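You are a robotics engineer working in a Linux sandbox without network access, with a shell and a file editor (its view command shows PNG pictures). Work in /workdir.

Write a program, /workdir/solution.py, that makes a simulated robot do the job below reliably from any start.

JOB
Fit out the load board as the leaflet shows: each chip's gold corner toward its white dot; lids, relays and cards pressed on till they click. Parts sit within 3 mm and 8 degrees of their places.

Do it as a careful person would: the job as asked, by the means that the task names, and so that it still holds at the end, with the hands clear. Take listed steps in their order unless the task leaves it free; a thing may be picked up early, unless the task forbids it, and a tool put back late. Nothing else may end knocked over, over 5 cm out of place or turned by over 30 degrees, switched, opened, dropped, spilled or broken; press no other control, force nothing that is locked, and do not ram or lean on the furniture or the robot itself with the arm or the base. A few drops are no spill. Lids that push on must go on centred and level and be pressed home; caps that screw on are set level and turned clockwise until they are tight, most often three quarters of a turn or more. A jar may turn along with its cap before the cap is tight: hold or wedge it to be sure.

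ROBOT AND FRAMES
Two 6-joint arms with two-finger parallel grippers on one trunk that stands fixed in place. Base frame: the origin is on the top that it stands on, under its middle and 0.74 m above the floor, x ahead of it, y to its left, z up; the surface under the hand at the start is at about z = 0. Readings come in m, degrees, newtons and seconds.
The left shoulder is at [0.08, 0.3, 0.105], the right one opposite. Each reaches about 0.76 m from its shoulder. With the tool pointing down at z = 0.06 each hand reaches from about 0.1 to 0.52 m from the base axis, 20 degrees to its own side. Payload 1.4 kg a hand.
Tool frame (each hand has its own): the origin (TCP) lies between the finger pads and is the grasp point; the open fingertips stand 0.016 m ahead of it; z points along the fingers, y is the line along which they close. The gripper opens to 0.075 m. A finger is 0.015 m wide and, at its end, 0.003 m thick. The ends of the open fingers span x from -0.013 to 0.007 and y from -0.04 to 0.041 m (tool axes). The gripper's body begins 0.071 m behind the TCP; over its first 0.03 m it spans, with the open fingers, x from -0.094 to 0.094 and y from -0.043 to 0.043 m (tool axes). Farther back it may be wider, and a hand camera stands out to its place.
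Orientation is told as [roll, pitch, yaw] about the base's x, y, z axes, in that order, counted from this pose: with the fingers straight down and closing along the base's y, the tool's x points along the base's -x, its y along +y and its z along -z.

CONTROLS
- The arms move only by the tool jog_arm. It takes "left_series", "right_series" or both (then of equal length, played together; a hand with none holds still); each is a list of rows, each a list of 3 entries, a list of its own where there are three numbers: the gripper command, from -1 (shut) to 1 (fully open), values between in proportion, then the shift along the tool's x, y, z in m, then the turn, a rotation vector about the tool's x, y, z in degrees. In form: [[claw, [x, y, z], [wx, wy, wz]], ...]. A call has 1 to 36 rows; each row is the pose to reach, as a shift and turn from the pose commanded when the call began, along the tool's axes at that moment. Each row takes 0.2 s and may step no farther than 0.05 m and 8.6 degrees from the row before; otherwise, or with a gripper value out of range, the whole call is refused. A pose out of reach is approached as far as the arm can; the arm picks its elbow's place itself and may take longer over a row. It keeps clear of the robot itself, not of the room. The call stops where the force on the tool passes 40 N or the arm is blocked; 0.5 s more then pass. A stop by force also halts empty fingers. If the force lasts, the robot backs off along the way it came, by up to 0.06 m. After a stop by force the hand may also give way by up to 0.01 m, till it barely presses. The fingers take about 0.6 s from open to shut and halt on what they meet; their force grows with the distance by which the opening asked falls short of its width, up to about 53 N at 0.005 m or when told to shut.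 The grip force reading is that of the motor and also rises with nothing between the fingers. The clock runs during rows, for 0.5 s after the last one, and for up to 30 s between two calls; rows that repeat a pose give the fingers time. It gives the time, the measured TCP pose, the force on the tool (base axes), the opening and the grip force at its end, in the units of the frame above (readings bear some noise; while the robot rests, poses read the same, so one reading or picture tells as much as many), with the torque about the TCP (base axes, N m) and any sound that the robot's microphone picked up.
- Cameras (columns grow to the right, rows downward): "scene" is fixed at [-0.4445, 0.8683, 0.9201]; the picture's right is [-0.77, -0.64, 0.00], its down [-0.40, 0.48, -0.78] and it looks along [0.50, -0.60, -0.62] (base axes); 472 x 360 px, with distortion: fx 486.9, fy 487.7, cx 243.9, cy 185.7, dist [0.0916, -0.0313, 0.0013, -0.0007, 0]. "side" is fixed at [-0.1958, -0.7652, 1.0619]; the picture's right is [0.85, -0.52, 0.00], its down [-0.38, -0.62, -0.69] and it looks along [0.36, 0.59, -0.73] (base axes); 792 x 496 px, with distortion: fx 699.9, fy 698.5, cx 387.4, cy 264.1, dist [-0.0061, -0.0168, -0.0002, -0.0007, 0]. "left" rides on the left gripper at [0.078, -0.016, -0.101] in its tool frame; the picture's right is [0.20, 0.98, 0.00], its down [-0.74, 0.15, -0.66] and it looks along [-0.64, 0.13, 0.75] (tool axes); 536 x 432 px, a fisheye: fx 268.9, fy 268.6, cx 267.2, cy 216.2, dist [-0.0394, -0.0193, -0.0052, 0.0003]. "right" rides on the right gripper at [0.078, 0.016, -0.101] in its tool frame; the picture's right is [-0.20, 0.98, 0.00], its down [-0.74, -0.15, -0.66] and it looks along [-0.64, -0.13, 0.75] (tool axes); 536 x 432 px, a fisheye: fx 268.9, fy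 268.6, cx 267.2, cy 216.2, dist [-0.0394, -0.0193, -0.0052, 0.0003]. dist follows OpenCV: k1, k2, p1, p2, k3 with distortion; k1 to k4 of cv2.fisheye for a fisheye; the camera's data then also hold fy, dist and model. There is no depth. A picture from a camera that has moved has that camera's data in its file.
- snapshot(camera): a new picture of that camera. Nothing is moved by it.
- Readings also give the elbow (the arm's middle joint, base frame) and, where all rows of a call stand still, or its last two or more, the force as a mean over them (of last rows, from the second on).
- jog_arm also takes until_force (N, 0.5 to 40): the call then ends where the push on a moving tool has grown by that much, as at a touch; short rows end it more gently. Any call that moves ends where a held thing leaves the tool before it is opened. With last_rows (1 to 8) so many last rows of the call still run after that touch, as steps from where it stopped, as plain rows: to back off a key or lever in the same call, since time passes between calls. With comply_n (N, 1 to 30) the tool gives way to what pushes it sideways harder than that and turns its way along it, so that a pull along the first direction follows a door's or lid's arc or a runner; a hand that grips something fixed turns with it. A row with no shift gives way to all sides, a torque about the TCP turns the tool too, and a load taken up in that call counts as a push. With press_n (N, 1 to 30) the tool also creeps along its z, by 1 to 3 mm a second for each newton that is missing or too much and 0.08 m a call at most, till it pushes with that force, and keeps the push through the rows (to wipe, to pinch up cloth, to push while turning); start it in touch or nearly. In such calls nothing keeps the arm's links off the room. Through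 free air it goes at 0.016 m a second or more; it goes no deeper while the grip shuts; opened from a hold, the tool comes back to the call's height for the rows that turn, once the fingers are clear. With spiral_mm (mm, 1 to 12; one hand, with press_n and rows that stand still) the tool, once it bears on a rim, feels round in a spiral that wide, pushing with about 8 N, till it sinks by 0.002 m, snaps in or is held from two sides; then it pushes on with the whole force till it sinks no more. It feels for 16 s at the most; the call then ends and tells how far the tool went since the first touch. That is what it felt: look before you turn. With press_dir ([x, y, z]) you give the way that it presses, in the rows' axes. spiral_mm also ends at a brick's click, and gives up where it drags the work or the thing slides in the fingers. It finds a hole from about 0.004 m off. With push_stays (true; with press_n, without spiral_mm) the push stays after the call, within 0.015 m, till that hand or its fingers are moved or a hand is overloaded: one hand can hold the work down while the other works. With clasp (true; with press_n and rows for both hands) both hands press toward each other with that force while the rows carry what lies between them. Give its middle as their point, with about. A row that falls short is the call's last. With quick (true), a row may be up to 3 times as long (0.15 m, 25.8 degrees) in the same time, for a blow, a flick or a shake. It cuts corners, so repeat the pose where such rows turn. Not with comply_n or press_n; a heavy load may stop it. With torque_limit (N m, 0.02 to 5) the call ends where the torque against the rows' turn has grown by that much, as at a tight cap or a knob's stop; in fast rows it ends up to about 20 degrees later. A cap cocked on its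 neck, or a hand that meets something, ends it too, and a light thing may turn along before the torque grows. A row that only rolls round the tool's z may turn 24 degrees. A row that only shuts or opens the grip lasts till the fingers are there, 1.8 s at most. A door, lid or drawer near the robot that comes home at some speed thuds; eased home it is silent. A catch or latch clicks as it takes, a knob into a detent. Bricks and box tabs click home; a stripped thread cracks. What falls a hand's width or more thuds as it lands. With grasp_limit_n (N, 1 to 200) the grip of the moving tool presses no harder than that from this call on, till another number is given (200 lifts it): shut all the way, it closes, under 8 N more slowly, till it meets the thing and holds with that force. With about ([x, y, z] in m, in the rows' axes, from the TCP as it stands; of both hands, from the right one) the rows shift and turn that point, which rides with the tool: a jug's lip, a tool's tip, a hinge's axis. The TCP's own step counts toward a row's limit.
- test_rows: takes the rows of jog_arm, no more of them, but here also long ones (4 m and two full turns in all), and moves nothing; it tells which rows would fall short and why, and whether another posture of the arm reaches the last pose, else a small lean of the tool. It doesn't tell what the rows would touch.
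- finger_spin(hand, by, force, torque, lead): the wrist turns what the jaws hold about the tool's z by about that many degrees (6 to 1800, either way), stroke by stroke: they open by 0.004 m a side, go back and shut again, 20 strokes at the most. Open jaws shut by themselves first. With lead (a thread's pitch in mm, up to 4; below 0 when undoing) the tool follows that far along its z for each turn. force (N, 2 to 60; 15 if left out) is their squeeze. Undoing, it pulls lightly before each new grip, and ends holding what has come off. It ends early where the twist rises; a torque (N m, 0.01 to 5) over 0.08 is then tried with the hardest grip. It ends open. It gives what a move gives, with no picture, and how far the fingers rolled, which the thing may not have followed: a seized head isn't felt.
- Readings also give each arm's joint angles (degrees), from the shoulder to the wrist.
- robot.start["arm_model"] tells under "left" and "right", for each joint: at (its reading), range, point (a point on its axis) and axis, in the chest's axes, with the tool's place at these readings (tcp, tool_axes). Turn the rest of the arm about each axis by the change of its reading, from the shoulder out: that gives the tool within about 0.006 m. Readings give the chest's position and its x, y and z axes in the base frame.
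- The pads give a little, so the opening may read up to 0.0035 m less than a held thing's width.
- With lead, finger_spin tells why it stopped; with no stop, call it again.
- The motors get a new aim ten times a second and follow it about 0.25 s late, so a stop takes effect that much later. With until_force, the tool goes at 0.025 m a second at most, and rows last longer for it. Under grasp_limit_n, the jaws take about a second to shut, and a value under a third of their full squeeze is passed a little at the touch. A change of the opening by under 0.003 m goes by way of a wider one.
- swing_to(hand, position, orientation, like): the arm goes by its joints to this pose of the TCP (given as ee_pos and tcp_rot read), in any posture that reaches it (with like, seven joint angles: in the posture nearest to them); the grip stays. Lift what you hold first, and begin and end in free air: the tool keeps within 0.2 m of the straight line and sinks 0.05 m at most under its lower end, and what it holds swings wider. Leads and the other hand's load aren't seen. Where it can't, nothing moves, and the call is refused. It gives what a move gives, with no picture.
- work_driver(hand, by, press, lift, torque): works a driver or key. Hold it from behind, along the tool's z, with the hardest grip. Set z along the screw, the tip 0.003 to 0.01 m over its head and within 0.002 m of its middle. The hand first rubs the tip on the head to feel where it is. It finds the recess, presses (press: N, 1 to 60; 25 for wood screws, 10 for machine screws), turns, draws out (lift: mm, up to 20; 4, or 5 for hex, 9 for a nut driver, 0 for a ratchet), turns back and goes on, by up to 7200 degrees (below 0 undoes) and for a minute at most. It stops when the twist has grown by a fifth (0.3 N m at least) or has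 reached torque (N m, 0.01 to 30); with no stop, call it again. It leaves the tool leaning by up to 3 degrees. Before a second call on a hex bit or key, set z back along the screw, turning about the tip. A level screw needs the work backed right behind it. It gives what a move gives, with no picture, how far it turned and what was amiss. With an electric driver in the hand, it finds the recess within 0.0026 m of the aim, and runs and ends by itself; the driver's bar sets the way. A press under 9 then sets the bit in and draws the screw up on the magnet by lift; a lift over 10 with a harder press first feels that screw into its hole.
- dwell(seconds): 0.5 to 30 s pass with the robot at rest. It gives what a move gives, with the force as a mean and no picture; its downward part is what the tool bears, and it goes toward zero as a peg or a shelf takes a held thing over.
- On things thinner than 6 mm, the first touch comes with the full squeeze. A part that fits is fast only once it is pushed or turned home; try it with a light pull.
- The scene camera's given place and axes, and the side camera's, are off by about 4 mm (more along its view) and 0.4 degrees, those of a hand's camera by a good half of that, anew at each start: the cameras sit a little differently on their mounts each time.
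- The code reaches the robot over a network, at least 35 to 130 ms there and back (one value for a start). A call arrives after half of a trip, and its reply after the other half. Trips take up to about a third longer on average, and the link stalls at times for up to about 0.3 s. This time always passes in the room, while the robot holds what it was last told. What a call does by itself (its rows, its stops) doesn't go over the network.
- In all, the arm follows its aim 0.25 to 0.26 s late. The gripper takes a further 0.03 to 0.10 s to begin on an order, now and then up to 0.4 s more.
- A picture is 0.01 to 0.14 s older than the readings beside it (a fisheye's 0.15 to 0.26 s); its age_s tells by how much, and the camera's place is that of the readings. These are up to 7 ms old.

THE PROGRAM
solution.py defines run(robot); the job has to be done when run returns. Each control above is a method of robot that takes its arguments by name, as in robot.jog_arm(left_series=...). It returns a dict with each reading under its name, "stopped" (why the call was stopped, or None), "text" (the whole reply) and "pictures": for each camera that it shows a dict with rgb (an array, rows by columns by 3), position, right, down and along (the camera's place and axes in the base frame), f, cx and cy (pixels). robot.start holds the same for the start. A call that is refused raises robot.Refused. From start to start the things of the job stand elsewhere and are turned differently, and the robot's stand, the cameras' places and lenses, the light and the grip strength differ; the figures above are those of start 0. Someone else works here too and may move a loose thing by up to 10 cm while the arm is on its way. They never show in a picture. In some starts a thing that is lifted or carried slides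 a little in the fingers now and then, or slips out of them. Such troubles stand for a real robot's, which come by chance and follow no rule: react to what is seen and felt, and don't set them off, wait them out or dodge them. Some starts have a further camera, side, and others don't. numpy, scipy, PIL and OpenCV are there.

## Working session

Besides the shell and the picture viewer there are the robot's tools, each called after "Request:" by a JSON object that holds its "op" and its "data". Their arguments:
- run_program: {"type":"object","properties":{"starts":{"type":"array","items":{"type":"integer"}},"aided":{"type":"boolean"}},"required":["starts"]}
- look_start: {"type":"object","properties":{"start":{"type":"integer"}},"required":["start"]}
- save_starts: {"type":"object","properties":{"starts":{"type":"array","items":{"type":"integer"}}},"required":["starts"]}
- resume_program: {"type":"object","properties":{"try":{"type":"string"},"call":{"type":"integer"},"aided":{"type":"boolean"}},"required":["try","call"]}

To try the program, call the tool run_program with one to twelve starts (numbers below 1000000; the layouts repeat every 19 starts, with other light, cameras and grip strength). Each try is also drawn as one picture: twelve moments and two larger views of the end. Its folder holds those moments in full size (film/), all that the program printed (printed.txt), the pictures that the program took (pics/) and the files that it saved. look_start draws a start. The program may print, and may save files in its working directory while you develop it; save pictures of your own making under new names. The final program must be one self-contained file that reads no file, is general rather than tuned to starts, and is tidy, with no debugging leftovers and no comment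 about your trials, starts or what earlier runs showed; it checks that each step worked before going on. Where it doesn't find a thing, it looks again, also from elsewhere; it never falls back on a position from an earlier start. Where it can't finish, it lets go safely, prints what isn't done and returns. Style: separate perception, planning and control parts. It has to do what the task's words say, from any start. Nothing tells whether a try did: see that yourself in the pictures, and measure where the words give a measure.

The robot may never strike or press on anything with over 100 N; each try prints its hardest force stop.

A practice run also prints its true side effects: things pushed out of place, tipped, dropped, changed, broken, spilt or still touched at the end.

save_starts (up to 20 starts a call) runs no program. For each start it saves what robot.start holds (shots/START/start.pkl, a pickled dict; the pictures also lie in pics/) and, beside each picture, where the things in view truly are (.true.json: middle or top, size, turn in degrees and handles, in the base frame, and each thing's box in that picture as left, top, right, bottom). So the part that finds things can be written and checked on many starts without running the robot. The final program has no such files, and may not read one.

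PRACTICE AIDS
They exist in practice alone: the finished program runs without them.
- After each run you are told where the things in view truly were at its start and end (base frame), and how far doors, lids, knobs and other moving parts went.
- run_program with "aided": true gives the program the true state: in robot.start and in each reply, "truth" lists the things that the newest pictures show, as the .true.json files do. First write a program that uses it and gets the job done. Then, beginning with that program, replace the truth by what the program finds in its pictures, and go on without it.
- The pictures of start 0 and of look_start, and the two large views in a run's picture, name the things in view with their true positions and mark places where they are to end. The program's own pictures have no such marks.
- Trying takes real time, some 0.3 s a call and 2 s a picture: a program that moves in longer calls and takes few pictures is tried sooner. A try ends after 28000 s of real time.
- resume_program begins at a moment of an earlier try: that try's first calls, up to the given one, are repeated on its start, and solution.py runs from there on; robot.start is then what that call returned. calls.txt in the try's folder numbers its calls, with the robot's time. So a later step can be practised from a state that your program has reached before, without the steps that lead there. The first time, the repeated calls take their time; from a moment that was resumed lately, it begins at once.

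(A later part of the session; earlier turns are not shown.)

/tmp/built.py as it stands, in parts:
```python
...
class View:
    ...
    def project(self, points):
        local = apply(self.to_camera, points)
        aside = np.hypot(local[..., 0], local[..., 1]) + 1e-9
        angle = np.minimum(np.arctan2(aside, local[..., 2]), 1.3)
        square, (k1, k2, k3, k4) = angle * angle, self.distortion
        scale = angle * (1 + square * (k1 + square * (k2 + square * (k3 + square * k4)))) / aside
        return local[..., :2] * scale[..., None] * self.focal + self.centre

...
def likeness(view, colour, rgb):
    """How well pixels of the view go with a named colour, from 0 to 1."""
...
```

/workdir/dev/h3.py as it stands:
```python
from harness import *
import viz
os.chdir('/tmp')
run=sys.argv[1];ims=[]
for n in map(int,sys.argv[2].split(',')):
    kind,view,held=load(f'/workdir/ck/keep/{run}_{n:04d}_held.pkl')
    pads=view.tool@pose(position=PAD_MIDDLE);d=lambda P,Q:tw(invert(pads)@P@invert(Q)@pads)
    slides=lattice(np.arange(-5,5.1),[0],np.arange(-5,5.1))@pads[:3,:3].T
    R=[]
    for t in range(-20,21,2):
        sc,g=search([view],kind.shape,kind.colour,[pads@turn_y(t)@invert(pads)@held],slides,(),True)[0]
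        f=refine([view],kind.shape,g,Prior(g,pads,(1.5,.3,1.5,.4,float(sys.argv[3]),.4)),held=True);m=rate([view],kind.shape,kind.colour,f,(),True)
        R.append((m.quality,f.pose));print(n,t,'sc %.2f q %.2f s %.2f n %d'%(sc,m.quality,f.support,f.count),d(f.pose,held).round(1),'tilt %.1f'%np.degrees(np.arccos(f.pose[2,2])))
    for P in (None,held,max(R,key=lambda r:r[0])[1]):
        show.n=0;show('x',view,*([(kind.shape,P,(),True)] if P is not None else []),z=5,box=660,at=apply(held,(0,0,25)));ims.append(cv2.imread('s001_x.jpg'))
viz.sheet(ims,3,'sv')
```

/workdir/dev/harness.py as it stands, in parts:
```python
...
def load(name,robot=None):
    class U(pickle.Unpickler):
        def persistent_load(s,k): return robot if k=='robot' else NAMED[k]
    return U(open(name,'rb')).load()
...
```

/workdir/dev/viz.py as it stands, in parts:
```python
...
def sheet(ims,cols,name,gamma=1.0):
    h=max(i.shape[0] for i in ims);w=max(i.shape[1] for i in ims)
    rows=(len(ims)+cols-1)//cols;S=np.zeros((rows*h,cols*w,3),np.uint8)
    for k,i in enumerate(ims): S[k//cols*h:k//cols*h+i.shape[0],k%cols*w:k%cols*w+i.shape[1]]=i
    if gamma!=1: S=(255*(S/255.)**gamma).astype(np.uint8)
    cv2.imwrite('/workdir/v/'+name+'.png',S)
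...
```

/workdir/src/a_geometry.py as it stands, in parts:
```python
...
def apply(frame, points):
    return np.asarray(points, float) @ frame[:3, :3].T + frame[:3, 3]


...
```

```bash
cd /workdir; python dev/h3.py 028_start33 392,402 0.7 | head -50; ls ck/keep | wc -l; ls ck/keep | sed 's/_[0-9]*_held.pkl//' | sort | uniq -c
```

```text
392 -20 sc 0.98 q 1.43 s 0.39 n 151 [ -0.5   0.   -1.   -0.  -17.4   0. ] tilt 19.2
392 -18 sc 1.07 q 1.41 s 0.42 n 158 [  2.4   0.1  -4.8  -0.  -17.6   0. ] tilt 19.4
392 -16 sc 0.96 q 1.41 s 0.41 n 154 [ -0.2   0.   -1.4  -0.  -16.8   0. ] tilt 18.6
392 -14 sc 0.84 q 1.24 s 0.35 n 211 [ -1.1  -0.6   0.4   0.4 -11.6   0.2] tilt 13.5
392 -12 sc 0.91 q 1.28 s 0.38 n 211 [ -1.9  -0.6   1.5   0.4 -10.6   0.2] tilt 12.4
392 -10 sc 0.90 q 1.27 s 0.37 n 212 [-2.8 -0.7  2.7  0.5 -9.8  0.2] tilt 11.6
392 -8 sc 1.00 q 1.44 s 0.54 n 234 [ 6.4 -0.1  3.3  0.3 -7.  -0.1] tilt 8.8
392 -6 sc 1.11 q 1.49 s 0.51 n 241 [ 5.7 -0.1  2.1  0.3 -5.  -0. ] tilt 6.8
392 -4 sc 1.08 q 1.50 s 0.51 n 257 [ 5.1 -0.2  1.5  0.1 -2.7  0.2] tilt 4.6
392 -2 sc 1.06 q 1.53 s 0.53 n 255 [ 4.2 -0.1  3.   0.2 -2.2  0.1] tilt 4.0
392 0 sc 1.10 q 1.78 s 0.50 n 241 [ 1.1 -0.1 -1.2  0.1  2.8  0.1] tilt 0.9
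392 2 sc 1.28 q 2.01 s 0.60 n 241 [ 0.8 -0.1 -0.8  0.   4.2  0.3] tilt 2.4
392 4 sc 1.43 q 2.12 s 0.70 n 241 [-0.4 -0.1  0.7  0.1  6.1  0.1] tilt 4.2
392 6 sc 1.39 q 2.11 s 0.72 n 241 [-0.6 -0.   0.9  0.1  6.6 -0. ] tilt 4.7
392 8 sc 1.16 q 2.08 s 0.71 n 246 [-1.1 -0.1  1.8  0.1  7.2 -0. ] tilt 5.3
392 10 sc 1.15 q 2.03 s 0.80 n 248 [-1.5 -0.1  2.8 -0.  12.9  0.1] tilt 11.0
392 12 sc 1.08 q 2.06 s 0.82 n 248 [-1.7 -0.1  3.2 -0.  13.4  0.1] tilt 11.6
392 14 sc 0.97 q 2.08 s 0.84 n 248 [-1.9 -0.1  3.4 -0.  13.9  0.1] tilt 12.1
392 16 sc 0.98 q 1.45 s 0.45 n 251 [-4.9 -0.1 -2.5  0.1 16.3 -0. ] tilt 14.5
392 18 sc 1.02 q 1.42 s 0.45 n 251 [-5.1 -0.1 -2.2  0.1 16.8 -0. ] tilt 15.0
392 20 sc 0.98 q 1.27 s 0.41 n 247 [-6.5 -0.2 -4.   0.3 20.5 -0.1] tilt 18.7
402 -20 sc 0.80 q 1.13 s 0.36 n 211 [  1.1  -0.5  -1.9   0.4 -18.5   0.1] tilt 18.3
402 -18 sc 0.83 q 1.16 s 0.36 n 211 [ -1.5  -0.6   1.4   0.4 -17.1   0.1] tilt 16.9
402 -16 sc 0.87 q 1.16 s 0.36 n 221 [ -1.2  -0.6   1.2   0.5 -14.9   0.1] tilt 14.7
402 -14 sc 1.01 q 1.41 s 0.53 n 241 [  6.4  -0.    1.5   0.2 -11.8  -0.1] tilt 11.6
402 -12 sc 1.01 q 1.44 s 0.54 n 241 [  5.7  -0.1   1.    0.1 -10.2   0.1] tilt 9.9
402 -10 sc 0.97 q 1.40 s 0.53 n 255 [  5.8  -0.1   0.8   0.1 -10.    0.1] tilt 9.8
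402 -8 sc 0.99 q 1.27 s 0.40 n 255 [ 4.4 -0.  -1.   0.1 -7.3  0. ] tilt 7.1
402 -6 sc 1.13 q 1.82 s 0.59 n 241 [ 1.8 -0.  -2.2  0.1 -3.2  0.1] tilt 3.0
402 -4 sc 1.28 q 1.87 s 0.63 n 241 [ 1.2 -0.  -1.6  0.  -2.6  0.1] tilt 2.4
402 -2 sc 1.27 q 1.88 s 0.66 n 241 [ 0.7 -0.  -0.9  0.  -1.9  0.2] tilt 1.7
402 0 sc 1.05 q 1.73 s 0.68 n 241 [-0.   0.   0.1  0.   0.1  0. ] tilt 0.3
402 2 sc 1.02 q 1.77 s 0.72 n 248 [-0.2 -0.   0.5  0.   4.4  0. ] tilt 4.7
402 4 sc 1.05 q 1.83 s 0.76 n 248 [-0.6 -0.   1.1 -0.   5.2  0.1] tilt 5.4
402 6 sc 1.00 q 1.85 s 0.79 n 265 [-1.2 -0.1  1.8 -0.1  7.   0. ] tilt 7.2
402 8 sc 0.94 q 1.72 s 0.75 n 265 [-0.9 -0.5  1.5  0.3 10.1  0.2] tilt 10.3
402 10 sc 0.95 q 1.31 s 0.45 n 251 [-4.3  0.1 -4.4 -0.1  8.5  0. ] tilt 8.8
402 12 sc 0.91 q 1.24 s 0.42 n 250 [-5.3  0.1 -4.6  0.  10.6 -0.1] tilt 10.9
402 14 sc 0.73 q 0.96 s 0.37 n 250 [-5.8  0.1 -3.8  0.1 12.7 -0.1] tilt 12.9
402 16 sc 0.79 q 1.05 s 0.46 n 283 [ 4.6  0.  -5.3  0.1 15.4 -0.1] tilt 15.6
402 18 sc 0.80 q 1.14 s 0.51 n 275 [ 1.8  0.1 -1.9 -0.  18.2 -0. ] tilt 18.4
402 20 sc 0.76 q 1.17 s 0.52 n 273 [ 1.3  0.  -1.2 -0.1 18.8 -0. ] tilt 19.0
756
     23 026_start1
     48 027_start10
     47 027_start16
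     64 027_start3
     60 027_start7
     48 028_start19
    114 028_start21
     57 028_start24
     46 028_start25
     46 028_start28
     52 028_start32
     74 028_start33
     77 028_start36
```

```bash
cd /workdir; cat dev/harness.py; cat src/j_grasps.py
```

```text
import os;os.environ['OMP_NUM_THREADS']=os.environ['OPENBLAS_NUM_THREADS']='1'
import sys,time,pickle,io,copyreg,glob;sys.path[:0]=['/workdir/src','/workdir/dev']
import importlib,builtins;builtins.NCALL=0
TOP=importlib.import_module(sorted(os.path.basename(f)[:-3] for f in glob.glob('/workdir/src/*.py'))[-1]);globals().update({k:v for k,v in vars(TOP).items() if not k.startswith('__')})
np.set_printoptions(precision=2,suppress=True,linewidth=170)
NAMED={**{'K'+k.name:k for k in KINDS},**{'S'+k.name:k.shape for k in KINDS},**{'T'+s.name:s for s in STEPS},'board':BOARD,'tray':TRAY}
IDS={id(v):k for k,v in NAMED.items()}
class Proxy:
    def __init__(s,robot): s.r=robot;s.start=robot.start;s.Refused=robot.Refused;s.n=0;s.last=robot.start;s.truth=[];s.time=robot.start['time']
    def __getattr__(s,name):
        f=getattr(s.r,name)
        def g(**k):
            s.n+=1;s.last=f(**k);s.time=s.last.get('time',s.time)
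            r=s.last
            if name!='snapshot':
                h=k.get('hand') or ('left' if 'left_series' in k else 'right')
                tx=[l for l in r['text'].split('\n') if not l.startswith(('left_','right_','chest','time')) and 'joints allow' not in l]
                with open('trace.txt','a') as o: print(s.n,s.time,name[:3],h[0],len(k.get(h+'_series',[])),{a:b for a,b in k.items() if 'series' not in a and name=='jog_arm'} or '',r[h+'_joint angles'],'P',[round(1000*x) for x in r[h+'_ee_pos']],'F',r[h+'_wrist_force'],'M',r[h+'_moment'],'w',round(1000*r[h+'_width'],1),*[t[:150] for t in tx],file=o)
            else:
                with open('trace.txt','a') as o: print(s.n,'snap',[l for l in r['text'].split('\n') if 'heard' in l] or '',file=o)
            builtins.NCALL=s.n
            if 'truth' in s.last and name=='snapshot': s.truth=s.last['truth']
            return s.last
        return g
def _mkview(d):
    v=View.__new__(View);v.__dict__.update(d);v.rgb=cv2.imread(v.rgb) if isinstance(v.rgb,str) else cv2.imdecode(v.rgb,1);v.locate(v.tool,invert(v.tool)@v.camera);return v
class P(pickle.Pickler):
    def persistent_id(s,o): return 'robot' if isinstance(o,Proxy) else IDS.get(id(o))
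    def reducer_override(s,o):
        if isinstance(o,View):
            import hashlib;d=dict(o.__dict__);n='/workdir/ck/views/'+hashlib.md5(o.rgb.tobytes()).hexdigest()+'.png'
            if not os.path.exists(n): cv2.imwrite(n,o.rgb)
            d['rgb']=n;d['zones']=None;return _mkview,(d,)
        if isinstance(o,Surroundings):
            import zlib;return _mksu,(zlib.compress(pickle.dumps(o.__dict__),1),)
        return NotImplemented
def _mksu(b):
    import zlib;o=Surroundings.__new__(Surroundings);o.__dict__.update(pickle.loads(zlib.decompress(b)));return o
def dump(o,name):
    with open(name,'wb') as f: P(f).dump(o)
def load(name,robot=None):
    class U(pickle.Unpickler):
        def persistent_load(s,k): return robot if k=='robot' else NAMED[k]
    return U(open(name,'rb')).load()
def checkpoint(job,tag,step=None):
    robot=job.cell.arms['left'].robot;run=os.path.basename(os.getcwd())
    if step is not None:
        nm={'chip':'set-up chip','red card':'red plug-in card','yellow card':'yellow plug-in card'}.get(step.kind.name,step.kind.name);c=apply(job.cell.board@step.seat,step.kind.shape.middle())
        ts=[t for t in robot.truth if t['name']==nm]
        if ts: t=min(ts,key=lambda t:norm(np.array(t['centre'])*1000-c));log(' TRUTH',(np.array(t['centre'])*1000-c).round(),t['yaw'],t['tilt'],t.get('foot_top_z'))
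    os.makedirs('/workdir/ck/views',exist_ok=True);job.calls=robot.n;dump(job,f'/workdir/ck/{run}_{tag}@{robot.time}.pkl');log(f'CK {tag} call {robot.n} t {robot.time} cpu {time.process_time():.0f}')
def restore(robot):
    st=robot.start
    if st['time']<1: return None
    s=os.getcwd().split('start')[-1];fs=sorted(glob.glob(f'/workdir/ck/*_start{s}_*@*.pkl'))[::-1]
    d=[abs(float(f.split('@')[1][:-4])-st['time']) for f in fs];f=fs[int(np.argmin(d))]
    log('restored',os.path.basename(f),round(min(d),2));return load(f,robot)
def dev_run(robot,hook=None):
    robot=Proxy(robot);job=restore(robot)
    if job is None: job=Job(robot)
    elif isinstance(job,Survey): s=job;job=Job.__new__(Job);job.survey=s;job.cell=s.cell;s.decoys=[];s.cell.felt=[];s.cell.mishaps={h:[] for h in SIDES};job.calls={'0':52,'1':54,'9':53,'4':43}[os.getcwd().split('start')[-1]];[setattr(p,'detours',0) for p in s.cell.loose]
    robot.n=getattr(job,'calls',0)
    if hook: return hook(job,robot)
    job.work();job.finish()
def log(*a):
    with open('log.txt','a') as f: print(*[round(x,2) if isinstance(x,float) else x for x in a],'#%d'%NCALL,file=f)
def show(name,view,*things,z=2.0,box=500,at=None):
    """overlay picture; things = (shape,pose,others,held)"""
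    c=view.project(apply(things[0][1],things[0][0].middle()) if at is None else at)
    A=np.array([[z,0,box/2-z*c[0]],[0,z,box/2-z*c[1]]]);im=cv2.warpAffine(view.rgb[:,:,::-1].copy(),A,(box,box),flags=cv2.INTER_CUBIC);im=(255*(im/255.)**.7).astype(np.uint8)
    for S,T,others,held in things:
        pts=visible_edges(view,S,T,others,held)
        if len(pts[0])>3:
            e=find_edges(view,T,pts,2)
            for q,r in zip(e.pixels,abs(e.offsets).min(1)): cv2.circle(im,tuple(np.round((A@[*q,1])*8).astype(int)),6,((255,255,0) if held else (0,255,0)) if r<.7 else (0,0,255),-1,cv2.LINE_AA,3)
    im=np.ascontiguousarray(im);cv2.putText(im,name,(5,18),0,.55,(0,255,255));show.n+=1;cv2.imwrite('s%03d_%s.jpg'%(show.n,name.replace(' ','_')),im,[1,88])
show.n=0
import builtins;builtins.log=log;builtins.checkpoint=checkpoint;builtins.show=show;builtins.tw=lambda T:tw(T)
def tw(T): return to_twist(T)/TWIST_UNITS
def keep(name,o):
    os.makedirs('/workdir/ck/keep',exist_ok=True);dump(o,f'/workdir/ck/keep/{os.path.basename(os.getcwd())}_{NCALL:04d}_{name}.pkl')
def truth(robot,kind):
    nm={'chip':'set-up chip','red card':'red plug-in card','yellow card':'yellow plug-in card'}.get(kind.name,kind.name)
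    return [([round(1000*x) for x in t['centre']],t['yaw'],t['tilt']) for t in robot.truth if t['name']==nm]
builtins.keep=keep;builtins.truth=truth
from i_motion import *


# ======================================================================================================================
# Planning: grips, and moves of parts
# ======================================================================================================================

PAD_POINTS = lattice(np.arange(-8, 6), [0], np.arange(1.5, 16))
GRIP_SLIDES = lattice(np.arange(-6, 6.1, 1.5), [0], np.arange(-7, 7.1, 0.75))
TIP_CLEARANCE, LEAST_OVERLAP, STEEPEST = 1.2, 30, 56
RELEASE_GAP, LIFT = 6.0, 24.0
SLIGHT_TILT = 16.0
LEAST_GRIP_COST, GOOD_PLAN, DETOUR_COST, HARD_PICK = 0.35, 1.5, 1.5, 4.5
SKEWS = [turn_z(turn) @ turn_x(roll) @ turn_y(lean) for turn, roll, lean in sorted(
    lattice((0, -15, 15, -30, 30), (0, -14, 14), (0, -14, 14))[1:], key=norm)]

# The corners on and round the board in which a card's foot may be set, with y pointing out of the wall.
WALLS = ([turn_z(turn) @ shift(y=SLOTS_Y[0] + SLOT_SIDE) for turn in (0, 180)]
         + [turn_z(turn) @ shift(y=BASE_SIZE[1] / 2, z=-BOARD_TOP) for turn in (0, 180)]
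         + [turn_z(turn) @ shift(x, BASE_SIZE[0] / 2, -BOARD_TOP) for turn in (90, -90) for x in (-90, 0, 90)])

# frame: the tool's pose in the part's frame. skew: the turn that the closing jaws give the part, in its own frame.
Grip = namedtuple("Grip", "frame hold")
Move = namedtuple("Move", "cost hand grip opening goal skew final", defaults=(np.eye(4), False))


def lean_of(tool):
    """The angle between the fingers and straight down."""
    return np.degrees(np.arccos(np.clip(-tool[2, 2], -1, 1)))


def centred_grips(kind):
    """The grips with the pads on the middles of two faces, at all tilts about the line of closing."""
    return [Grip(shift(z=(hold.bottom + hold.top) / 2) @ turn_z(hold.heading + flip) @ turn_y(tilt) @ pose(TOOL_DOWN)
                 @ pose(position=-PAD_MIDDLE), hold)
            for hold in kind.holds for flip in (0, 180) for tilt in np.arange(-180, 180, 7.5)]


def look_pose(tool):
    """Where the hand waits over a part to look at it."""
    return shift(z=18) @ tool @ shift(z=-32)


def tilt_of(frame):
    """By how much the fingers point aside from straight down a card that they hold by the ends of its handle."""
    return np.degrees(np.arctan2(frame[1, 2], -frame[2, 2])) if abs(frame[0, 1]) > 0.9 else 0.0


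def swivelled(frame, share=1.0):
    """Such a grip, turned a share of the way to where the fingers point straight down the card."""
    return shift(z=HANDLE_MIDDLE) @ turn_x(-share * tilt_of(frame)) @ shift(z=-HANDLE_MIDDLE) @ frame


def swivel_way(wall, frame, shares):
    """Tool poses that lean a card's foot into the corner under a wall, and swivel the card in the fingers about it."""
    tilt = tilt_of(frame)
    foot = wall @ shift(z=1.5) @ turn_z(0 if tilt > 0 else 180)
    return [foot @ turn_x((share - 1) * tilt / 2) @ swivelled(frame, share) for share in shares]


def rise_over(terrain, kind, place):
    """How far a part has to be lifted to be clear of all that is round it."""
    return LIFT - 8 - min(0, terrain.clearance(apply(place, kind.shape.outline()), 12))


def posture_cost(space, tools, opening):
    """The strain of taking these tool poses, or infinity if one is out of reach or the hand's bulk is in the way."""
    cost = 0.0
    for tool in tools:
        joints = space.joints(tool)
        margin = min(joint_margin(joints), joints[2] - JOINT_LOW[2] - 5)
        room = space.bulk_clearance(joints, tool, opening) if margin > 1.5 else -1
        if room < 0:
            return np.inf
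        cost = max(cost, max(0, 12 - margin) / 8 + max(0, 10 - room) / 10 + max(0, 45 - joints[2]) / 50)
    return cost + space.bad_luck(tools[0])


def swivel_cost(space, kind, wall, frame):
    """How hard it is to swivel a card against a wall."""
    shares, outline, width = (0, 0.35, 0.7, 1), kind.shape.outline(), kind.holds[0].width
    way = swivel_way(wall, frame, shares)
    points = [apply(tool, np.vstack([finger_skin(width), apply(invert(swivelled(frame, share)), outline[outline[:, 2] > 20])]))
              for tool, share in zip(way, shares)]
    floor = apply(wall, lattice(np.linspace(-34, 34, 7), (6, 14, 22), [2]))
    if space.terrain.clearance(np.vstack(points), 4) < 4 or space.terrain.clearance(floor, 1) < 0:
        return np.inf
    return posture_cost(space, way + [shift(z=LIFT + 6) @ way[0], shift(z=LIFT) @ way[-1]], width)


def best_wall(space, kind, frame):
    """The cost of swivelling a card at the wall that suits its grip best, and that wall in the board's frame."""
    best = (np.inf, None)
    for index, wall in enumerate(WALLS):
        if best[0] > 0.1 * index:
            best = min(best, (0.1 * index + swivel_cost(space, kind, space.calibration.board @ wall, frame), wall),
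                       key=lambda option: option[0])
    return best


def finger_room(terrain, tool, openings, margins):
    """For each slide of the grip, the widest of the margins that the fingers' ends keep from things, or zero."""
    skin = np.vstack([finger_skin(opening) for opening in openings])
    points = apply(tool, skin[skin[:, 2] > -25] + GRIP_SLIDES[:, None])
    return np.max([margin * (terrain.clearance(points, margin) >= TIP_CLEARANCE) for margin in margins], 0)


def overlap_cost(grip):
    """For each slide of the grip, how poorly the pads cover the faces."""
    hold = grip.hold
    points = apply(turn_z(-hold.heading) @ grip.frame, PAD_POINTS + GRIP_SLIDES[:, None])[..., [0, 2]]
    points -= (0, (hold.bottom + hold.top) / 2)
    half = np.array([hold.length, hold.top - hold.bottom]) / 2
    covered = np.clip(half + 0.5 - abs(points), 0, 1).prod(-1)
    area = covered.sum(1)
    off_centre = abs((points * covered[..., None]).sum(1) / (area[:, None] + 1e-6)) @ (0.12, 0.06)
    overhang = np.maximum(0, -points[..., 1].min(1) - half[1] + TIP_CLEARANCE)
    return np.where(area < LEAST_OVERLAP, np.inf, 60 / (area + 1e-6) + off_centre + 0.25 * overhang)


def stages(kind, spot, lies):
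    """The poses in which a part may be set down at a spot."""
    return [resting(kind, turn_z(heading) @ lie, *spot[:2]) for lie in lies for heading in range(0, 360, 45)
            if heading < 360 / kind.symmetry or abs(lie[2, 2]) < 0.99]


def placing_cost(space, kind, grip, place):
    """How hard it is to bring a part that is held in a certain way to a place."""
    tool = shift(z=2) @ place @ grip.frame
    if lean_of(tool) > STEEPEST + 8:
        return np.inf
    tools = [tool, shift(z=rise_over(space.terrain, kind, place)) @ tool]
    return (lean_of(tool) / 28) ** 2 + posture_cost(space, tools, grip.hold.width + RELEASE_GAP)


def refuge(space, kind, grip, spots):
    """A good pose close by in which to set a held part down, or None. A card may be left to lie down from a lean."""
    lies = (kind.lies[0], turn_x(50)) if kind in CARDS else kind.lies[:3]
    best, limit = None, 8.0
    for remoteness, spot in zip(itertools.count(0, 0.4), spots):
        for place in stages(kind, spot, lies) if remoteness < limit else ():
            cost = remoteness + 1 - place[2, :3] @ lies[0][2, :3] + placing_cost(space, kind, grip, place)
            if cost < limit:
                best, limit = place, cost
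    return best


class Stance:
    """A pose at which a part is taken or set down, and how hard it is to get there with each grip."""

    def __init__(self, planner, place, taking):
        self.planner, self.pose, self.taking = planner, place, taking
        self.rise = rise_over(planner.terrain, planner.kind, place)
        leans = np.degrees(np.arccos(np.clip(-planner.directions @ place[2, :3], -1, 1)))
        self.lean_costs = np.where(leans < STEEPEST, (leans / (45 if taking else 28)) ** 2, np.inf)
        self.strains = {}

    def tool(self, frame):
        return self.pose @ frame

    def strain(self, hand, number):
        if (hand, number) not in self.strains:
            grip = self.planner.grips[number]
            tool = shift(z=2) @ self.tool(grip.frame)
            passage = [tool, shift(z=self.rise + 4) @ tool] + [look_pose(tool)] * self.taking
            self.strains[hand, number] = posture_cost(self.planner.spaces[hand], passage, grip.hold.width + 12)
        return self.strains[hand, number]


class SlotStance(Stance):
    """A card's seat. A card that is held aslant is first swivelled in the fingers."""

    def __init__(self, planner, place):
        super().__init__(planner, place, False)
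        tilts = np.array([abs(tilt_of(grip.frame)) for grip in planner.grips])
        swivel_costs = np.where(tilts < 2 * STEEPEST - 10, 0.3 + (tilts / 100) ** 2, np.inf)
        self.lean_costs = np.where(tilts > SLIGHT_TILT, swivel_costs, self.lean_costs)

    def tool(self, frame):
        return self.pose @ (swivelled(frame) if abs(tilt_of(frame)) > SLIGHT_TILT else frame)

    def strain(self, hand, number):
        frame, strain, swivels = self.planner.grips[number].frame, super().strain(hand, number), self.planner.swivels
        if strain == np.inf or abs(tilt_of(frame)) <= SLIGHT_TILT:
            return strain
        if (hand, number) not in swivels:
            swivels[hand, number] = best_wall(self.planner.spaces[hand], self.planner.kind, frame)[0]
        return strain + swivels[hand, number]


class FreeAir:
    """A stance that suits every grip."""

    pose, lean_costs = None, 0.0

    @staticmethod
    def tool(frame):
        return shift(z=900) @ frame

    @staticmethod
    def strain(hand, number):
        return 0.0


class Planner:
    """Finds how to take one part where it lies and bring it to a seat."""

    def __init__(self, spaces, kind, place, seat):
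        self.spaces, self.kind = spaces, kind
        self.terrain = next(iter(spaces.values())).terrain
        self.grips, self.swivels = centred_grips(kind), {}
        self.directions = np.array([grip.frame[:3, 2] for grip in self.grips])
        self.start = Stance(self, place, True)
        self.seats = [SlotStance(self, seat @ twin) if kind in CARDS else Stance(self, seat @ twin, False)
                      for twin in twins(kind)[:2]]
        self.pick_cost = self.cost_of_taking(self.start)
        self.direct = self.best_move(self.start, self.seats) if self.pick_cost < np.inf else None

    def fitted(self, hand, grip, start, goal):
        """Slides a grip to where it holds best while the fingers have room at both ends of the move."""
        width, best = grip.hold.width, Move(np.inf, hand, grip, 0, goal.pose)
        room = finger_room(self.terrain, goal.tool(grip.frame), (width, width + RELEASE_GAP), (1, 2, 3))
        costs = grip.hold.cost + overlap_cost(grip) + np.array([np.inf, 0.5, 0.2, 0])[room]
        for gap, gap_cost in ((16, 0), (10, 0.3), (6, 0.8)):
            if costs.min() + gap_cost < best.cost:
                room = finger_room(self.terrain, start.tool(grip.frame), (width + 2, width + gap), (1, 2, 3))
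                total = costs + gap_cost + np.array([np.inf, 1.2, 0.4, 0])[room]
                if total.min() < best.cost:
                    slid = grip._replace(frame=grip.frame @ pose(position=GRIP_SLIDES[total.argmin()]))
                    best = Move(total.min(), hand, slid, width + gap, goal.pose)
        return best

    def best_move(self, start, goals, limit=np.inf):
        """The cheapest move under the limit from one stance to any of the others, or None."""
        best = None
        for bound, number, index in sorted((cost, number, index) for index, goal in enumerate(goals)
                                           for number, cost in enumerate(start.lean_costs + goal.lean_costs)):
            if bound + LEAST_GRIP_COST >= limit:
                break
            goal = goals[index]
            first, second = (goal, start) if goal in self.seats else (start, goal)
            strain, hand = min((first.strain(hand, number) + second.strain(hand, number)
                                if first.strain(hand, number) < limit else np.inf, hand) for hand in self.spaces)
            if bound + strain + LEAST_GRIP_COST < limit:
                move = self.fitted(hand, self.grips[number], start, goal)
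                if bound + strain + move.cost < limit:
                    limit = bound + strain + move.cost
                    best = move._replace(cost=limit, final=goal in self.seats)
        return best

    def cost_of_taking(self, stance):
        move = self.best_move(stance, [FreeAir])
        return move.cost if move else np.inf

    def promise(self):
        """A rough cost by which to choose among like parts."""
        return self.direct.cost if self.direct else 10 + min(self.pick_cost, 10)

    def useful_lies(self):
        """A card is only ever laid flat, and any other part stays upright if it is."""
        return self.kind.lies[:1 if self.kind in CARDS or self.start.pose[2, 2] > 0.9 else 3]

    def by_stage(self, groups, limit):
        """The first move of the cheapest way under the limit that leads over one of the stages, or None."""
        best, patience = None, 3
        for group in groups:
            if limit < GOOD_PLAN or not patience:
                break
            for stage in group:
                onward = self.best_move(Stance(self, stage, True), self.seats, limit - LEAST_GRIP_COST / 2)
                there = onward and self.best_move(self.start, [Stance(self, stage, False)], 2 * (limit - onward.cost))
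                if there:
                    best, limit = there, onward.cost + there.cost / 2
            patience -= limit < np.inf
        return best

    def fetching(self, spots):
        """A move that just brings a part nearer, if need be with jaws that meet it askew, or None."""
        middle = pose(position=self.kind.shape.middle())
        for turn in [np.eye(4)] + (SKEWS if self.kind.shape.radius() < 28 else []):
            skew = middle @ turn @ invert(middle)
            start = Stance(self, self.start.pose @ skew, True)
            if self.cost_of_taking(start) == np.inf:
                continue
            for spot in spots:
                goals = [Stance(self, stage, False) for stage in stages(self.kind, spot, self.useful_lies())]
                move = self.best_move(start, goals, 2 * HARD_PICK)
                if move:
                    return move._replace(skew=skew)
        return None

    def next_move(self, spots, perches, detours):
        """The part's next move, into its seat or to a spot or perch on the way there, or None."""
        move = self.direct
        if self.pick_cost < np.inf:
            groups = [perches] + [stages(self.kind, spot, self.useful_lies()) for spot in spots]
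            move = self.by_stage(groups, move.cost - DETOUR_COST * (1 + detours) if move else np.inf) or move
        return move or self.fetching(spots)
```

```bash
cd /workdir; grep -h "tilt " runs/02[678]*/log.txt /dev/null | head -0; for d in runs/02[678]*; do grep -H "  tilt " $d/log.txt | sed 's/runs.//; s/.log.txt//' | cut -c1-170; done
```

```text
026_start1:  tilt -5.05 [ 0.11 -4.54 43.51] true [([289, 71, 54], -90.0, 5)] #85
026_start1:  tilt -2.33 [ 0.09 -3.42 43.99] true [([290, -119, 55], 90.0, 2)] #146
027_start10:  tilt -89.03 [ 0.1  -0.83 45.37] true [([285, 297, 76], -121.0, 89)] #429
027_start10:  tilt -88.93 [ 0.1  -0.86 45.36] true [([286, 296, 77], -125.0, 89)] #438
027_start10:  tilt -2.85 [ 0.03 -1.03 44.43] true [([287, 270, 57], -90.0, 2)] #471
027_start10:  tilt -13.02 [ 0.06 -1.22 47.  ] true [([290, 52, 57], -90.0, 11)] #514
027_start16:  tilt -4.82 [-0.19  4.46 39.5 ] true [([291, 283, 70], 90.0, 3)] #643
027_start3:  tilt -4.02 [ 0.18 -3.22 43.63] true [([288, 270, 60], -90.0, 3)] #627
027_start3:  tilt -8.03 [ 0.12 -2.31 45.59] true [([292, 53, 60], -90.0, 7)] #675
027_start7:  tilt -4.91 [ 0.05 -2.86 44.96] true [([290, 171, 56], -90.0, 4)] #408
027_start7:  tilt -90.31 [-0.08  5.56 44.87] true [([289, -47, 84], -105.0, 91)] #438
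027_start7:  tilt -90.32 [-0.06  5.06 44.9 ] true [([290, -47, 82], -117.0, 91)] #447
027_start7:  tilt -82.57 [-0.07 -1.84 46.15] true [([289, -45, 77], 96.0, 83)] #495
027_start7:  tilt -79.3 [-0.05 -1.03 46.43] true [([290, -45, 76], 89.0, 78)] #504
027_start7:  tilt -99.08 [-0.14  0.92 47.05] true [([287, -45, 83], -94.0, 100)] #544
027_start7:  tilt -98.73 [-0.15  0.69 47.15] true [([290, -45, 82], -88.0, 100)] #553
027_start7:  tilt -98.81 [-0.02  3.12 47.19] true [([288, -46, 85], -97.0, 100)] #581
027_start7:  tilt 30.94 [-0.05 -3.08 43.6 ] true [([289, -44, 86], -90.0, 102)] #590
027_start7:  tilt -11.32 [-0.19 -3.68 44.93] true [([292, -18, 59], 90.0, 10)] #624
028_start19:  tilt -24.95 [ 0.    5.08 48.63] true [([289, 196, 67], 90.0, 22)] #491
028_start19:  tilt -10.8 [ 0.01  6.39 45.07] true [([287, 199, 66], 90.0, 9)] #500
028_start19:  tilt -11.1 [-0.11 -2.88 45.39] true [([292, -48, 58], -92.0, 10)] #533
028_start21:  tilt -4.9 [ 0.06 -4.62 44.15] true [([290, -2, 62], 90.0, 11)] #498
028_start21:  tilt -17.0 [-0.14 -0.21 46.73] true [([290, -1, 61], 91.0, 12)] #581
028_start21:  tilt 2.46 [-0.06 -3.66 42.99] true [([289, -246, 61], -90.0, 2)] #590
028_start21:  tilt -13.07 [-0.08 -4.73 42.16] true [([289, -28, 93], -89.0, 119)] #660
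028_start21:  tilt -11.92 [-0.02 -1.99 45.13] true [([291, -2, 60], 91.0, 11)] #862
028_start21:  tilt -2.54 [ 0.01 -7.21 40.52] true [([290, -3, 58], 90.0, 9)] #974
028_start21:  tilt -1.61 [ 0.03 -2.55 45.13] true [([290, -3, 61], 90.0, 8)] #1049
028_start21:  tilt -2.5 [-0.05 -2.58 45.4 ] true [([290, -3, 61], 90.0, 10)] #1113
028_start21:  tilt -5.05 [ 0.07 -3.52 44.54] true [([289, -2, 58], 90.0, 12)] #1181
028_start21:  tilt -2.19 [-0.11 -1.93 46.62] true [([289, -2, 59], 90.0, 9)] #1249
028_start24:  tilt 2.92 [-0.13 -6.29 40.74] true [([290, 396, 56], 90.0, 3)] #444
028_start24:  tilt 7.24 [-0.27 -7.95 45.12] true [([289, 397, 62], 90.0, 171)] #573
028_start24:  tilt -5.96 [-0.02 -2.5  45.61] true [([291, 154, 57], -90.0, 4)] #855
028_start25:  tilt -0.43 [-0.08 -4.96 42.4 ] true [([289, 55, 54], -90.0, 7)] #403
028_start25:  tilt -8.55 [-0.06 -2.95 45.61] true [([291, 53, 54], -90.0, 8)] #509
028_start28:  tilt -36.01 [-0.    3.28 43.84] true [([288, 296, 64], 90.0, 4)] #438
028_start28:  tilt 8.62 [ 0.    4.29 46.19] true [([288, 312, 47], 90.0, 11)] #447
028_start28:  tilt -9.42 [ 0.02 -2.28 45.78] true [([291, 52, 57], -90.0, 8)] #541
028_start32:  tilt -20.62 [ 0.    3.76 45.81] true [([286, -201, 62], -90.0, 12)] #830
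028_start32:  tilt -8.51 [-0.02  4.53 45.18] true [([286, -197, 61], -90.0, 6)] #839
028_start32:  tilt -49.95 [ 0.01  4.84 45.19] true [([289, -174, 62], -89.0, 73)] #868
028_start32:  tilt -32.02 [ 0.    4.25 51.65] true [([289, -174, 73], -105.0, 89)] #877
028_start32:  tilt -31.99 [ 0.    4.17 54.96] true [([290, -173, 75], -113.0, 88)] #886
028_start32:  tilt -14.18 [ 0.17 -3.84 45.96] true [([289, 50, 60], 90.0, 12)] #932
028_start32:  tilt -9.08 [ 0.05  0.18 48.44] true [([366, -74, 43], 0.0, 8)] #967
028_start33:  tilt -6.04 [ 0.08 -4.58 43.66] true [([289, 498, 57], 90.0, 13)] #392
028_start33:  tilt -2.51 [ 0.05 -5.56 42.13] true [([290, 498, 56], 90.0, 9)] #466
028_start33:  tilt 1.81 [ 0.07 -4.74 42.01] true [([290, 496, 56], 90.0, 5)] #527
028_start33:  tilt -31.8 [-0.08  4.3  48.25] true [([289, 275, 73], 90.0, 54)] #603
028_start33:  tilt -31.81 [-0.08  4.3  48.88] true [([290, 276, 71], 90.0, 56)] #612
028_start33:  tilt -24.43 [-0.09  3.19 47.28] true [([291, 244, 53], 90.0, 30)] #621
028_start33:  tilt -6.74 [ 0.03 -2.95 45.7 ] true [([289, 253, 56], -90.0, 6)] #708
028_start36:  tilt -1.51 [ 0.   -5.85 41.75] true [([291, 498, 55], 90.0, 7)] #565
028_start36:  tilt -24.76 [-0.01  3.52 45.88] true [([290, 256, 63], 90.0, 21)] #638
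028_start36:  tilt -8.0 [ 0.15  6.   43.11] true [([288, 254, 62], 90.0, 1)] #647
028_start36:  tilt -6.84 [-0.05 -2.41 45.77] true [([289, 252, 55], -90.0, 5)] #701
```

View /workdir/v/sv.png

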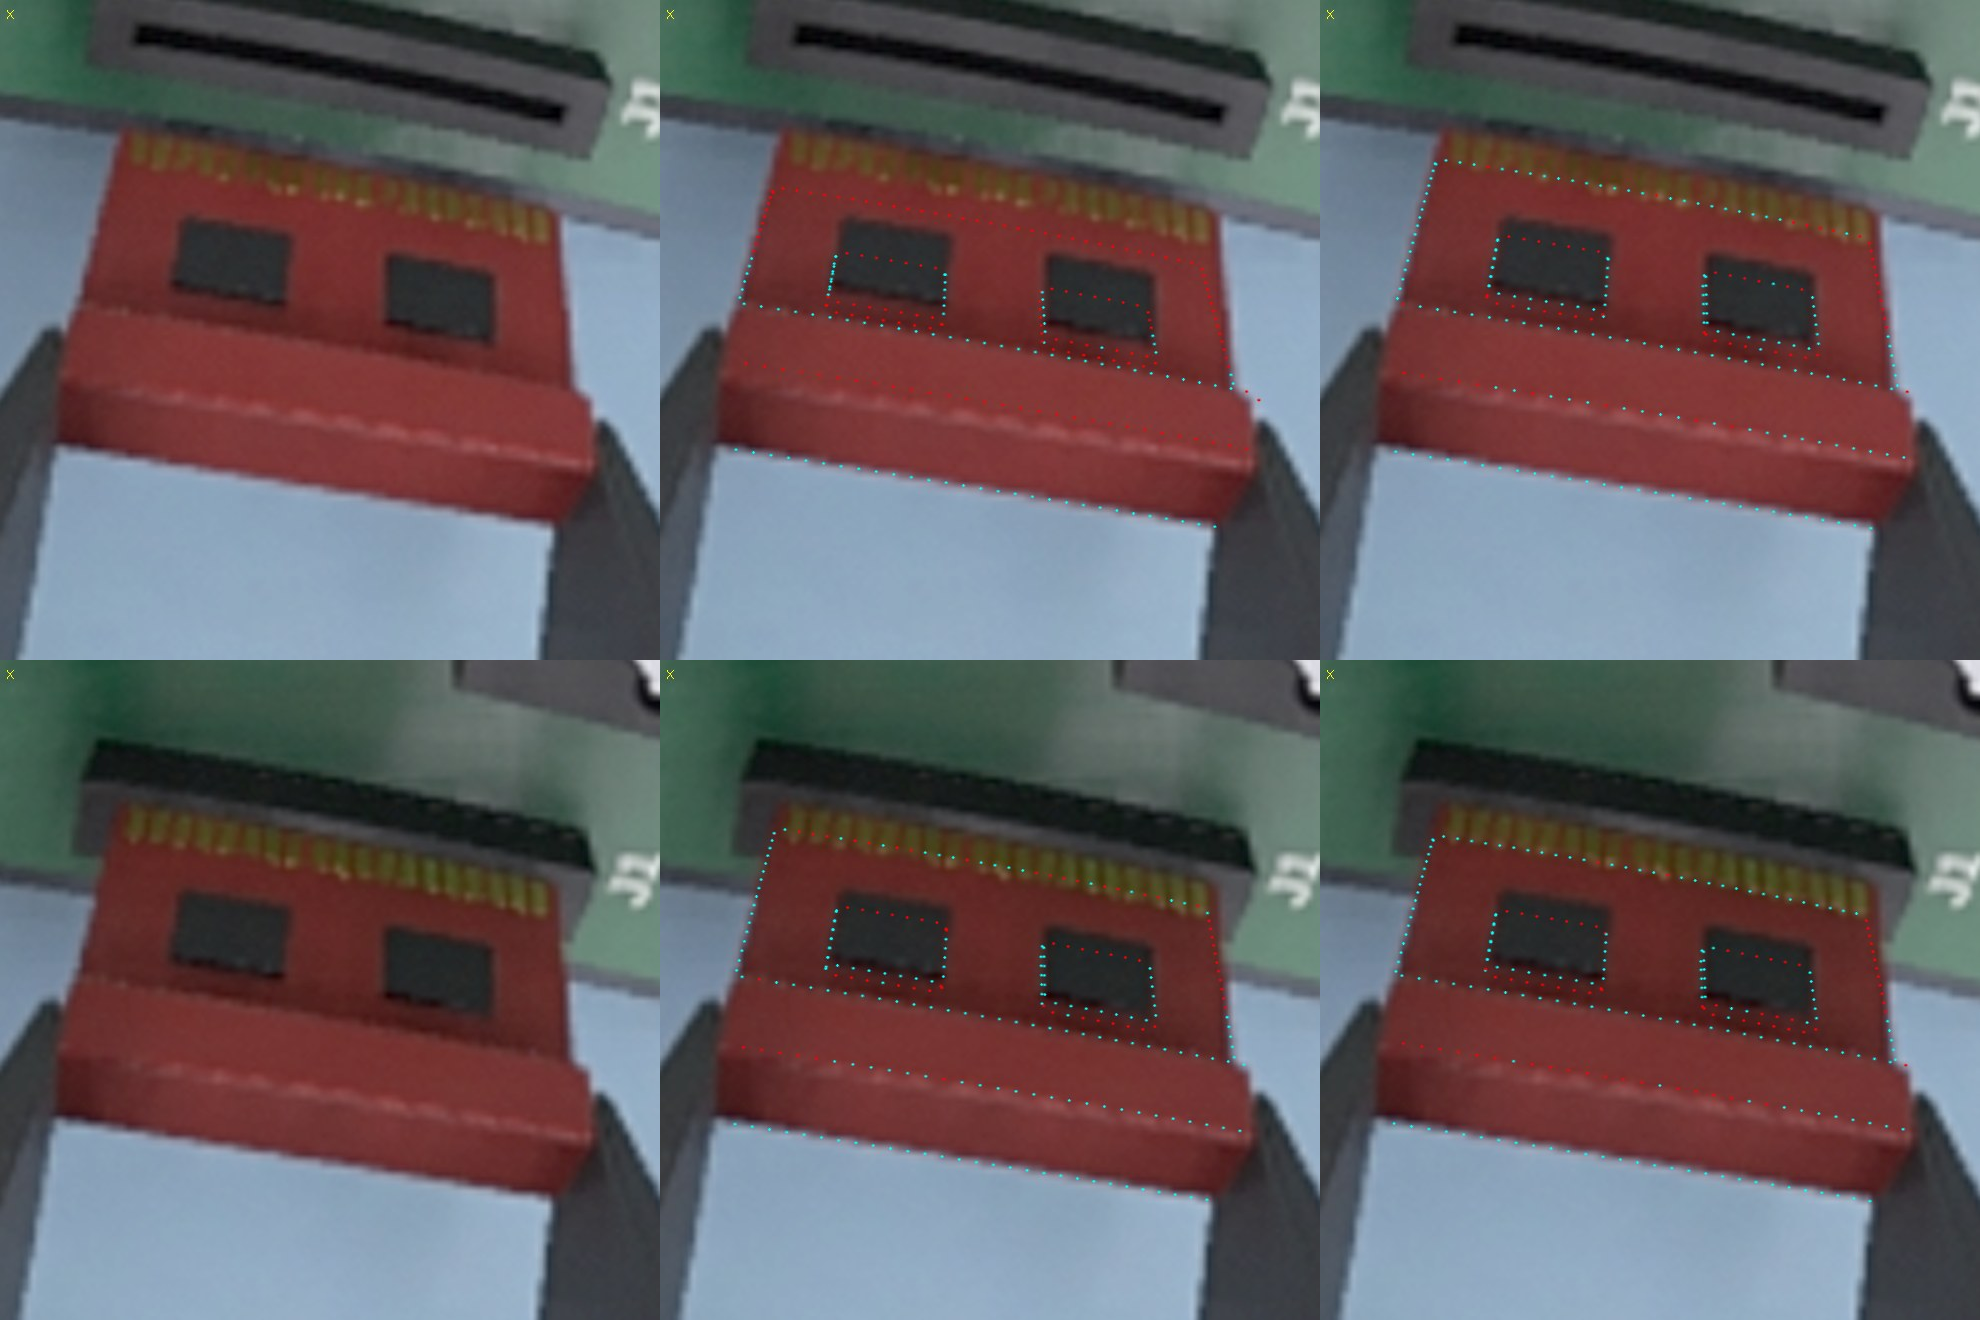

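```bash
cd /workdir; sed -n 95,209p src/a_geometry.py; cat > dev/h4.py <<'E'
from harness import *
import viz
os.chdir('/tmp')
ims=[]
for f in sys.argv[1:]:
    kind,view,held=load(f'/workdir/ck/keep/{f}_held.pkl')
    c=view.project(apply(held,(0,0,25))).astype(int);w=view.rgb[max(0,c[1]-70):c[1]+70,c[0]-70:c[0]+70]
    sm=cv2.GaussianBlur(w.astype(np.float32),(0,0),.8)
    ims.append(cv2.resize(w[:,:,::-1],None,fx=3,fy=3))
    for col in (kind.colour,'black'):
        ims.append(cv2.cvtColor(cv2.resize((likeness(view,col,sm)*255).astype(np.uint8),None,fx=3,fy=3),cv2.COLOR_GRAY2BGR))
    print(view.table_colour)
viz.sheet(ims,3,'sv')
E
python dev/h4.py 028_start33_0392 028_start33_0603 028_start32_0868
```

```text
    """The pose a share of the way from the first to the second."""
    return first @ from_twist(share * to_twist(invert(first) @ second))


def lattice(*axes):
    """All combinations of the values along the given axes, one a row."""
    return np.stack(np.meshgrid(*axes, indexing="ij"), -1).reshape(-1, len(axes)).astype(float)


class Shape:
    """A thing made of boxes and upright cylinders, with sample points along its visible edges."""

    def __init__(self, spacing):
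        self.spacing = spacing
        self.points, self.tangents = np.zeros((0, 3)), np.zeros((0, 3))
        self.drawn = np.zeros(0, bool)
        self.boxes, self.cylinders, self.limbs = np.zeros((0, 2, 3)), np.zeros((0, 5)), []
        self.corners = []

    def _add(self, points, tangents, drawn=False):
        self.points, self.tangents = np.vstack([self.points, points]), np.vstack([self.tangents, tangents])
        self.drawn = np.r_[self.drawn, [drawn] * len(points)]

    def _sample(self, start, end):
        start, end = np.array(start, float), np.array(end, float)
        length = norm(end - start)
        count = max(1, round((length - 2.4) / self.spacing) + 1)
        along = np.linspace(1.2, length - 1.2, count) if count > 1 else np.array([length / 2])
        direction = (end - start) / length
        return start + along[:, None] * direction, np.tile(direction, (count, 1))

    def line(self, start, end, drawn=False):
        """An edge between two faces or colours, or with drawn a thin light line."""
        self._add(*self._sample(start, end), drawn)

    def loop(self, corners, drawn=False):
        for start, end in zip(corners, corners[1:] + corners[:1]):
            self.line(start, end, drawn)

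    def rectangle(self, x, y, z, size_x, size_y, drawn=False):
        self.loop([(x + i * size_x / 2, y + j * size_y / 2, z) for i, j in ((-1, -1), (1, -1), (1, 1), (-1, 1))], drawn)

    def circle(self, x, y, z, radius):
        angles = np.linspace(0, 360, max(12, int(2 * np.pi * radius / self.spacing)), endpoint=False)
        self._add(np.c_[x + radius * cos(angles), y + radius * sin(angles), z + 0 * angles],
                  np.c_[-sin(angles), cos(angles), 0 * angles])

    def solid(self, x, y, size_x, size_y, bottom, top):
        """A box that takes up room but adds no edges."""
        low, high = (x - size_x / 2, y - size_y / 2, bottom), (x + size_x / 2, y + size_y / 2, top)
        self.boxes = np.concatenate([self.boxes, [[low, high]]])
        self.corners.append(lattice(*zip(low, high)))

    def box(self, x, y, size_x, size_y, bottom, top):
        self.solid(x, y, size_x, size_y, bottom, top)
        for z in (bottom, top):
            self.rectangle(x, y, z, size_x, size_y)
        for corner in lattice((x - size_x / 2, x + size_x / 2), (y - size_y / 2, y + size_y / 2)):
            self.line((*corner, bottom), (*corner, top))

    def rod(self, x, y, radius, bottom, top):
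        """A cylinder that takes up room but adds no edges."""
        self.cylinders = np.vstack([self.cylinders, (x, y, radius, bottom, top)])
        angles, heights = lattice(np.arange(0, 360, 22.5), (bottom, top)).T
        self.corners.append(np.c_[x + radius * cos(angles), y + radius * sin(angles), heights])

    def cylinder(self, x, y, radius, bottom, top):
        self.rod(x, y, radius, bottom, top)
        self.limbs.append((x, y, radius, bottom, top))
        for z in (bottom, top):
            self.circle(x, y, z, radius)

    def edges(self, eye):
        """Points, tangents and kinds of the edges, with the cylinders' sides as they show from the eye."""
        points, tangents = [self.points], [self.tangents]
        for x, y, radius, bottom, top in self.limbs:
            towards = eye[:2] - (x, y)
            spread = np.arccos(min(1.0, radius / max(norm(towards), 1e-6)))
            for angle in np.arctan2(towards[1], towards[0]) + np.array([-spread, spread]):
                foot = (x + radius * np.cos(angle), y + radius * np.sin(angle))
                side = self._sample((*foot, bottom), (*foot, top))
                points.append(side[0])
                tangents.append(side[1])
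        points = np.vstack(points)
        return points, np.vstack(tangents), np.r_[self.drawn, np.zeros(len(points) - len(self.drawn), bool)]

    def blocks(self, eye, points, reach=1.0, margin=-0.15):
        """Which rays from the eye meet the shape, grown by the margin, within reach times the way to their point."""
        rays = points - eye
        rays = np.where(abs(rays) < 1e-9, 1e-9, rays)[:, None]
        low, high = (self.boxes[:, 0] - margin - eye) / rays, (self.boxes[:, 1] + margin - eye) / rays
        enter, leave = np.minimum(low, high).max(2), np.maximum(low, high).min(2)
        if len(self.cylinders):
            x, y, radius, bottom, top = self.cylinders.T
            square = rays[..., 0] ** 2 + rays[..., 1] ** 2
            middle = (rays[..., 0] * (x - eye[0]) + rays[..., 1] * (y - eye[1])) / square
            half = middle ** 2 - ((x - eye[0]) ** 2 + (y - eye[1]) ** 2 - (radius + margin) ** 2) / square
            half = np.sign(half) * np.sqrt(abs(half))
            low, high = (bottom - margin - eye[2]) / rays[..., 2], (top + margin - eye[2]) / rays[..., 2]
            enter = np.c_[enter, np.maximum(middle - half, np.minimum(low, high))]
            leave = np.c_[leave, np.minimum(middle + half, np.maximum(low, high))]
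        return ((enter < leave) & (enter < reach) & (leave > 0)).any(1)

    def vertices(self):
        return np.vstack(self.corners)

    def outline(self):
        """Points spread over the shape's edges."""
        return np.vstack([self.vertices(), self.points[::5]])

    def middle(self):
        return (self.vertices().min(0) + self.vertices().max(0)) / 2

    def radius(self):
        return norm(self.vertices() - self.middle()).max()
[118. 149. 176.]
[107. 134. 158.]
[111. 144. 180.]
```

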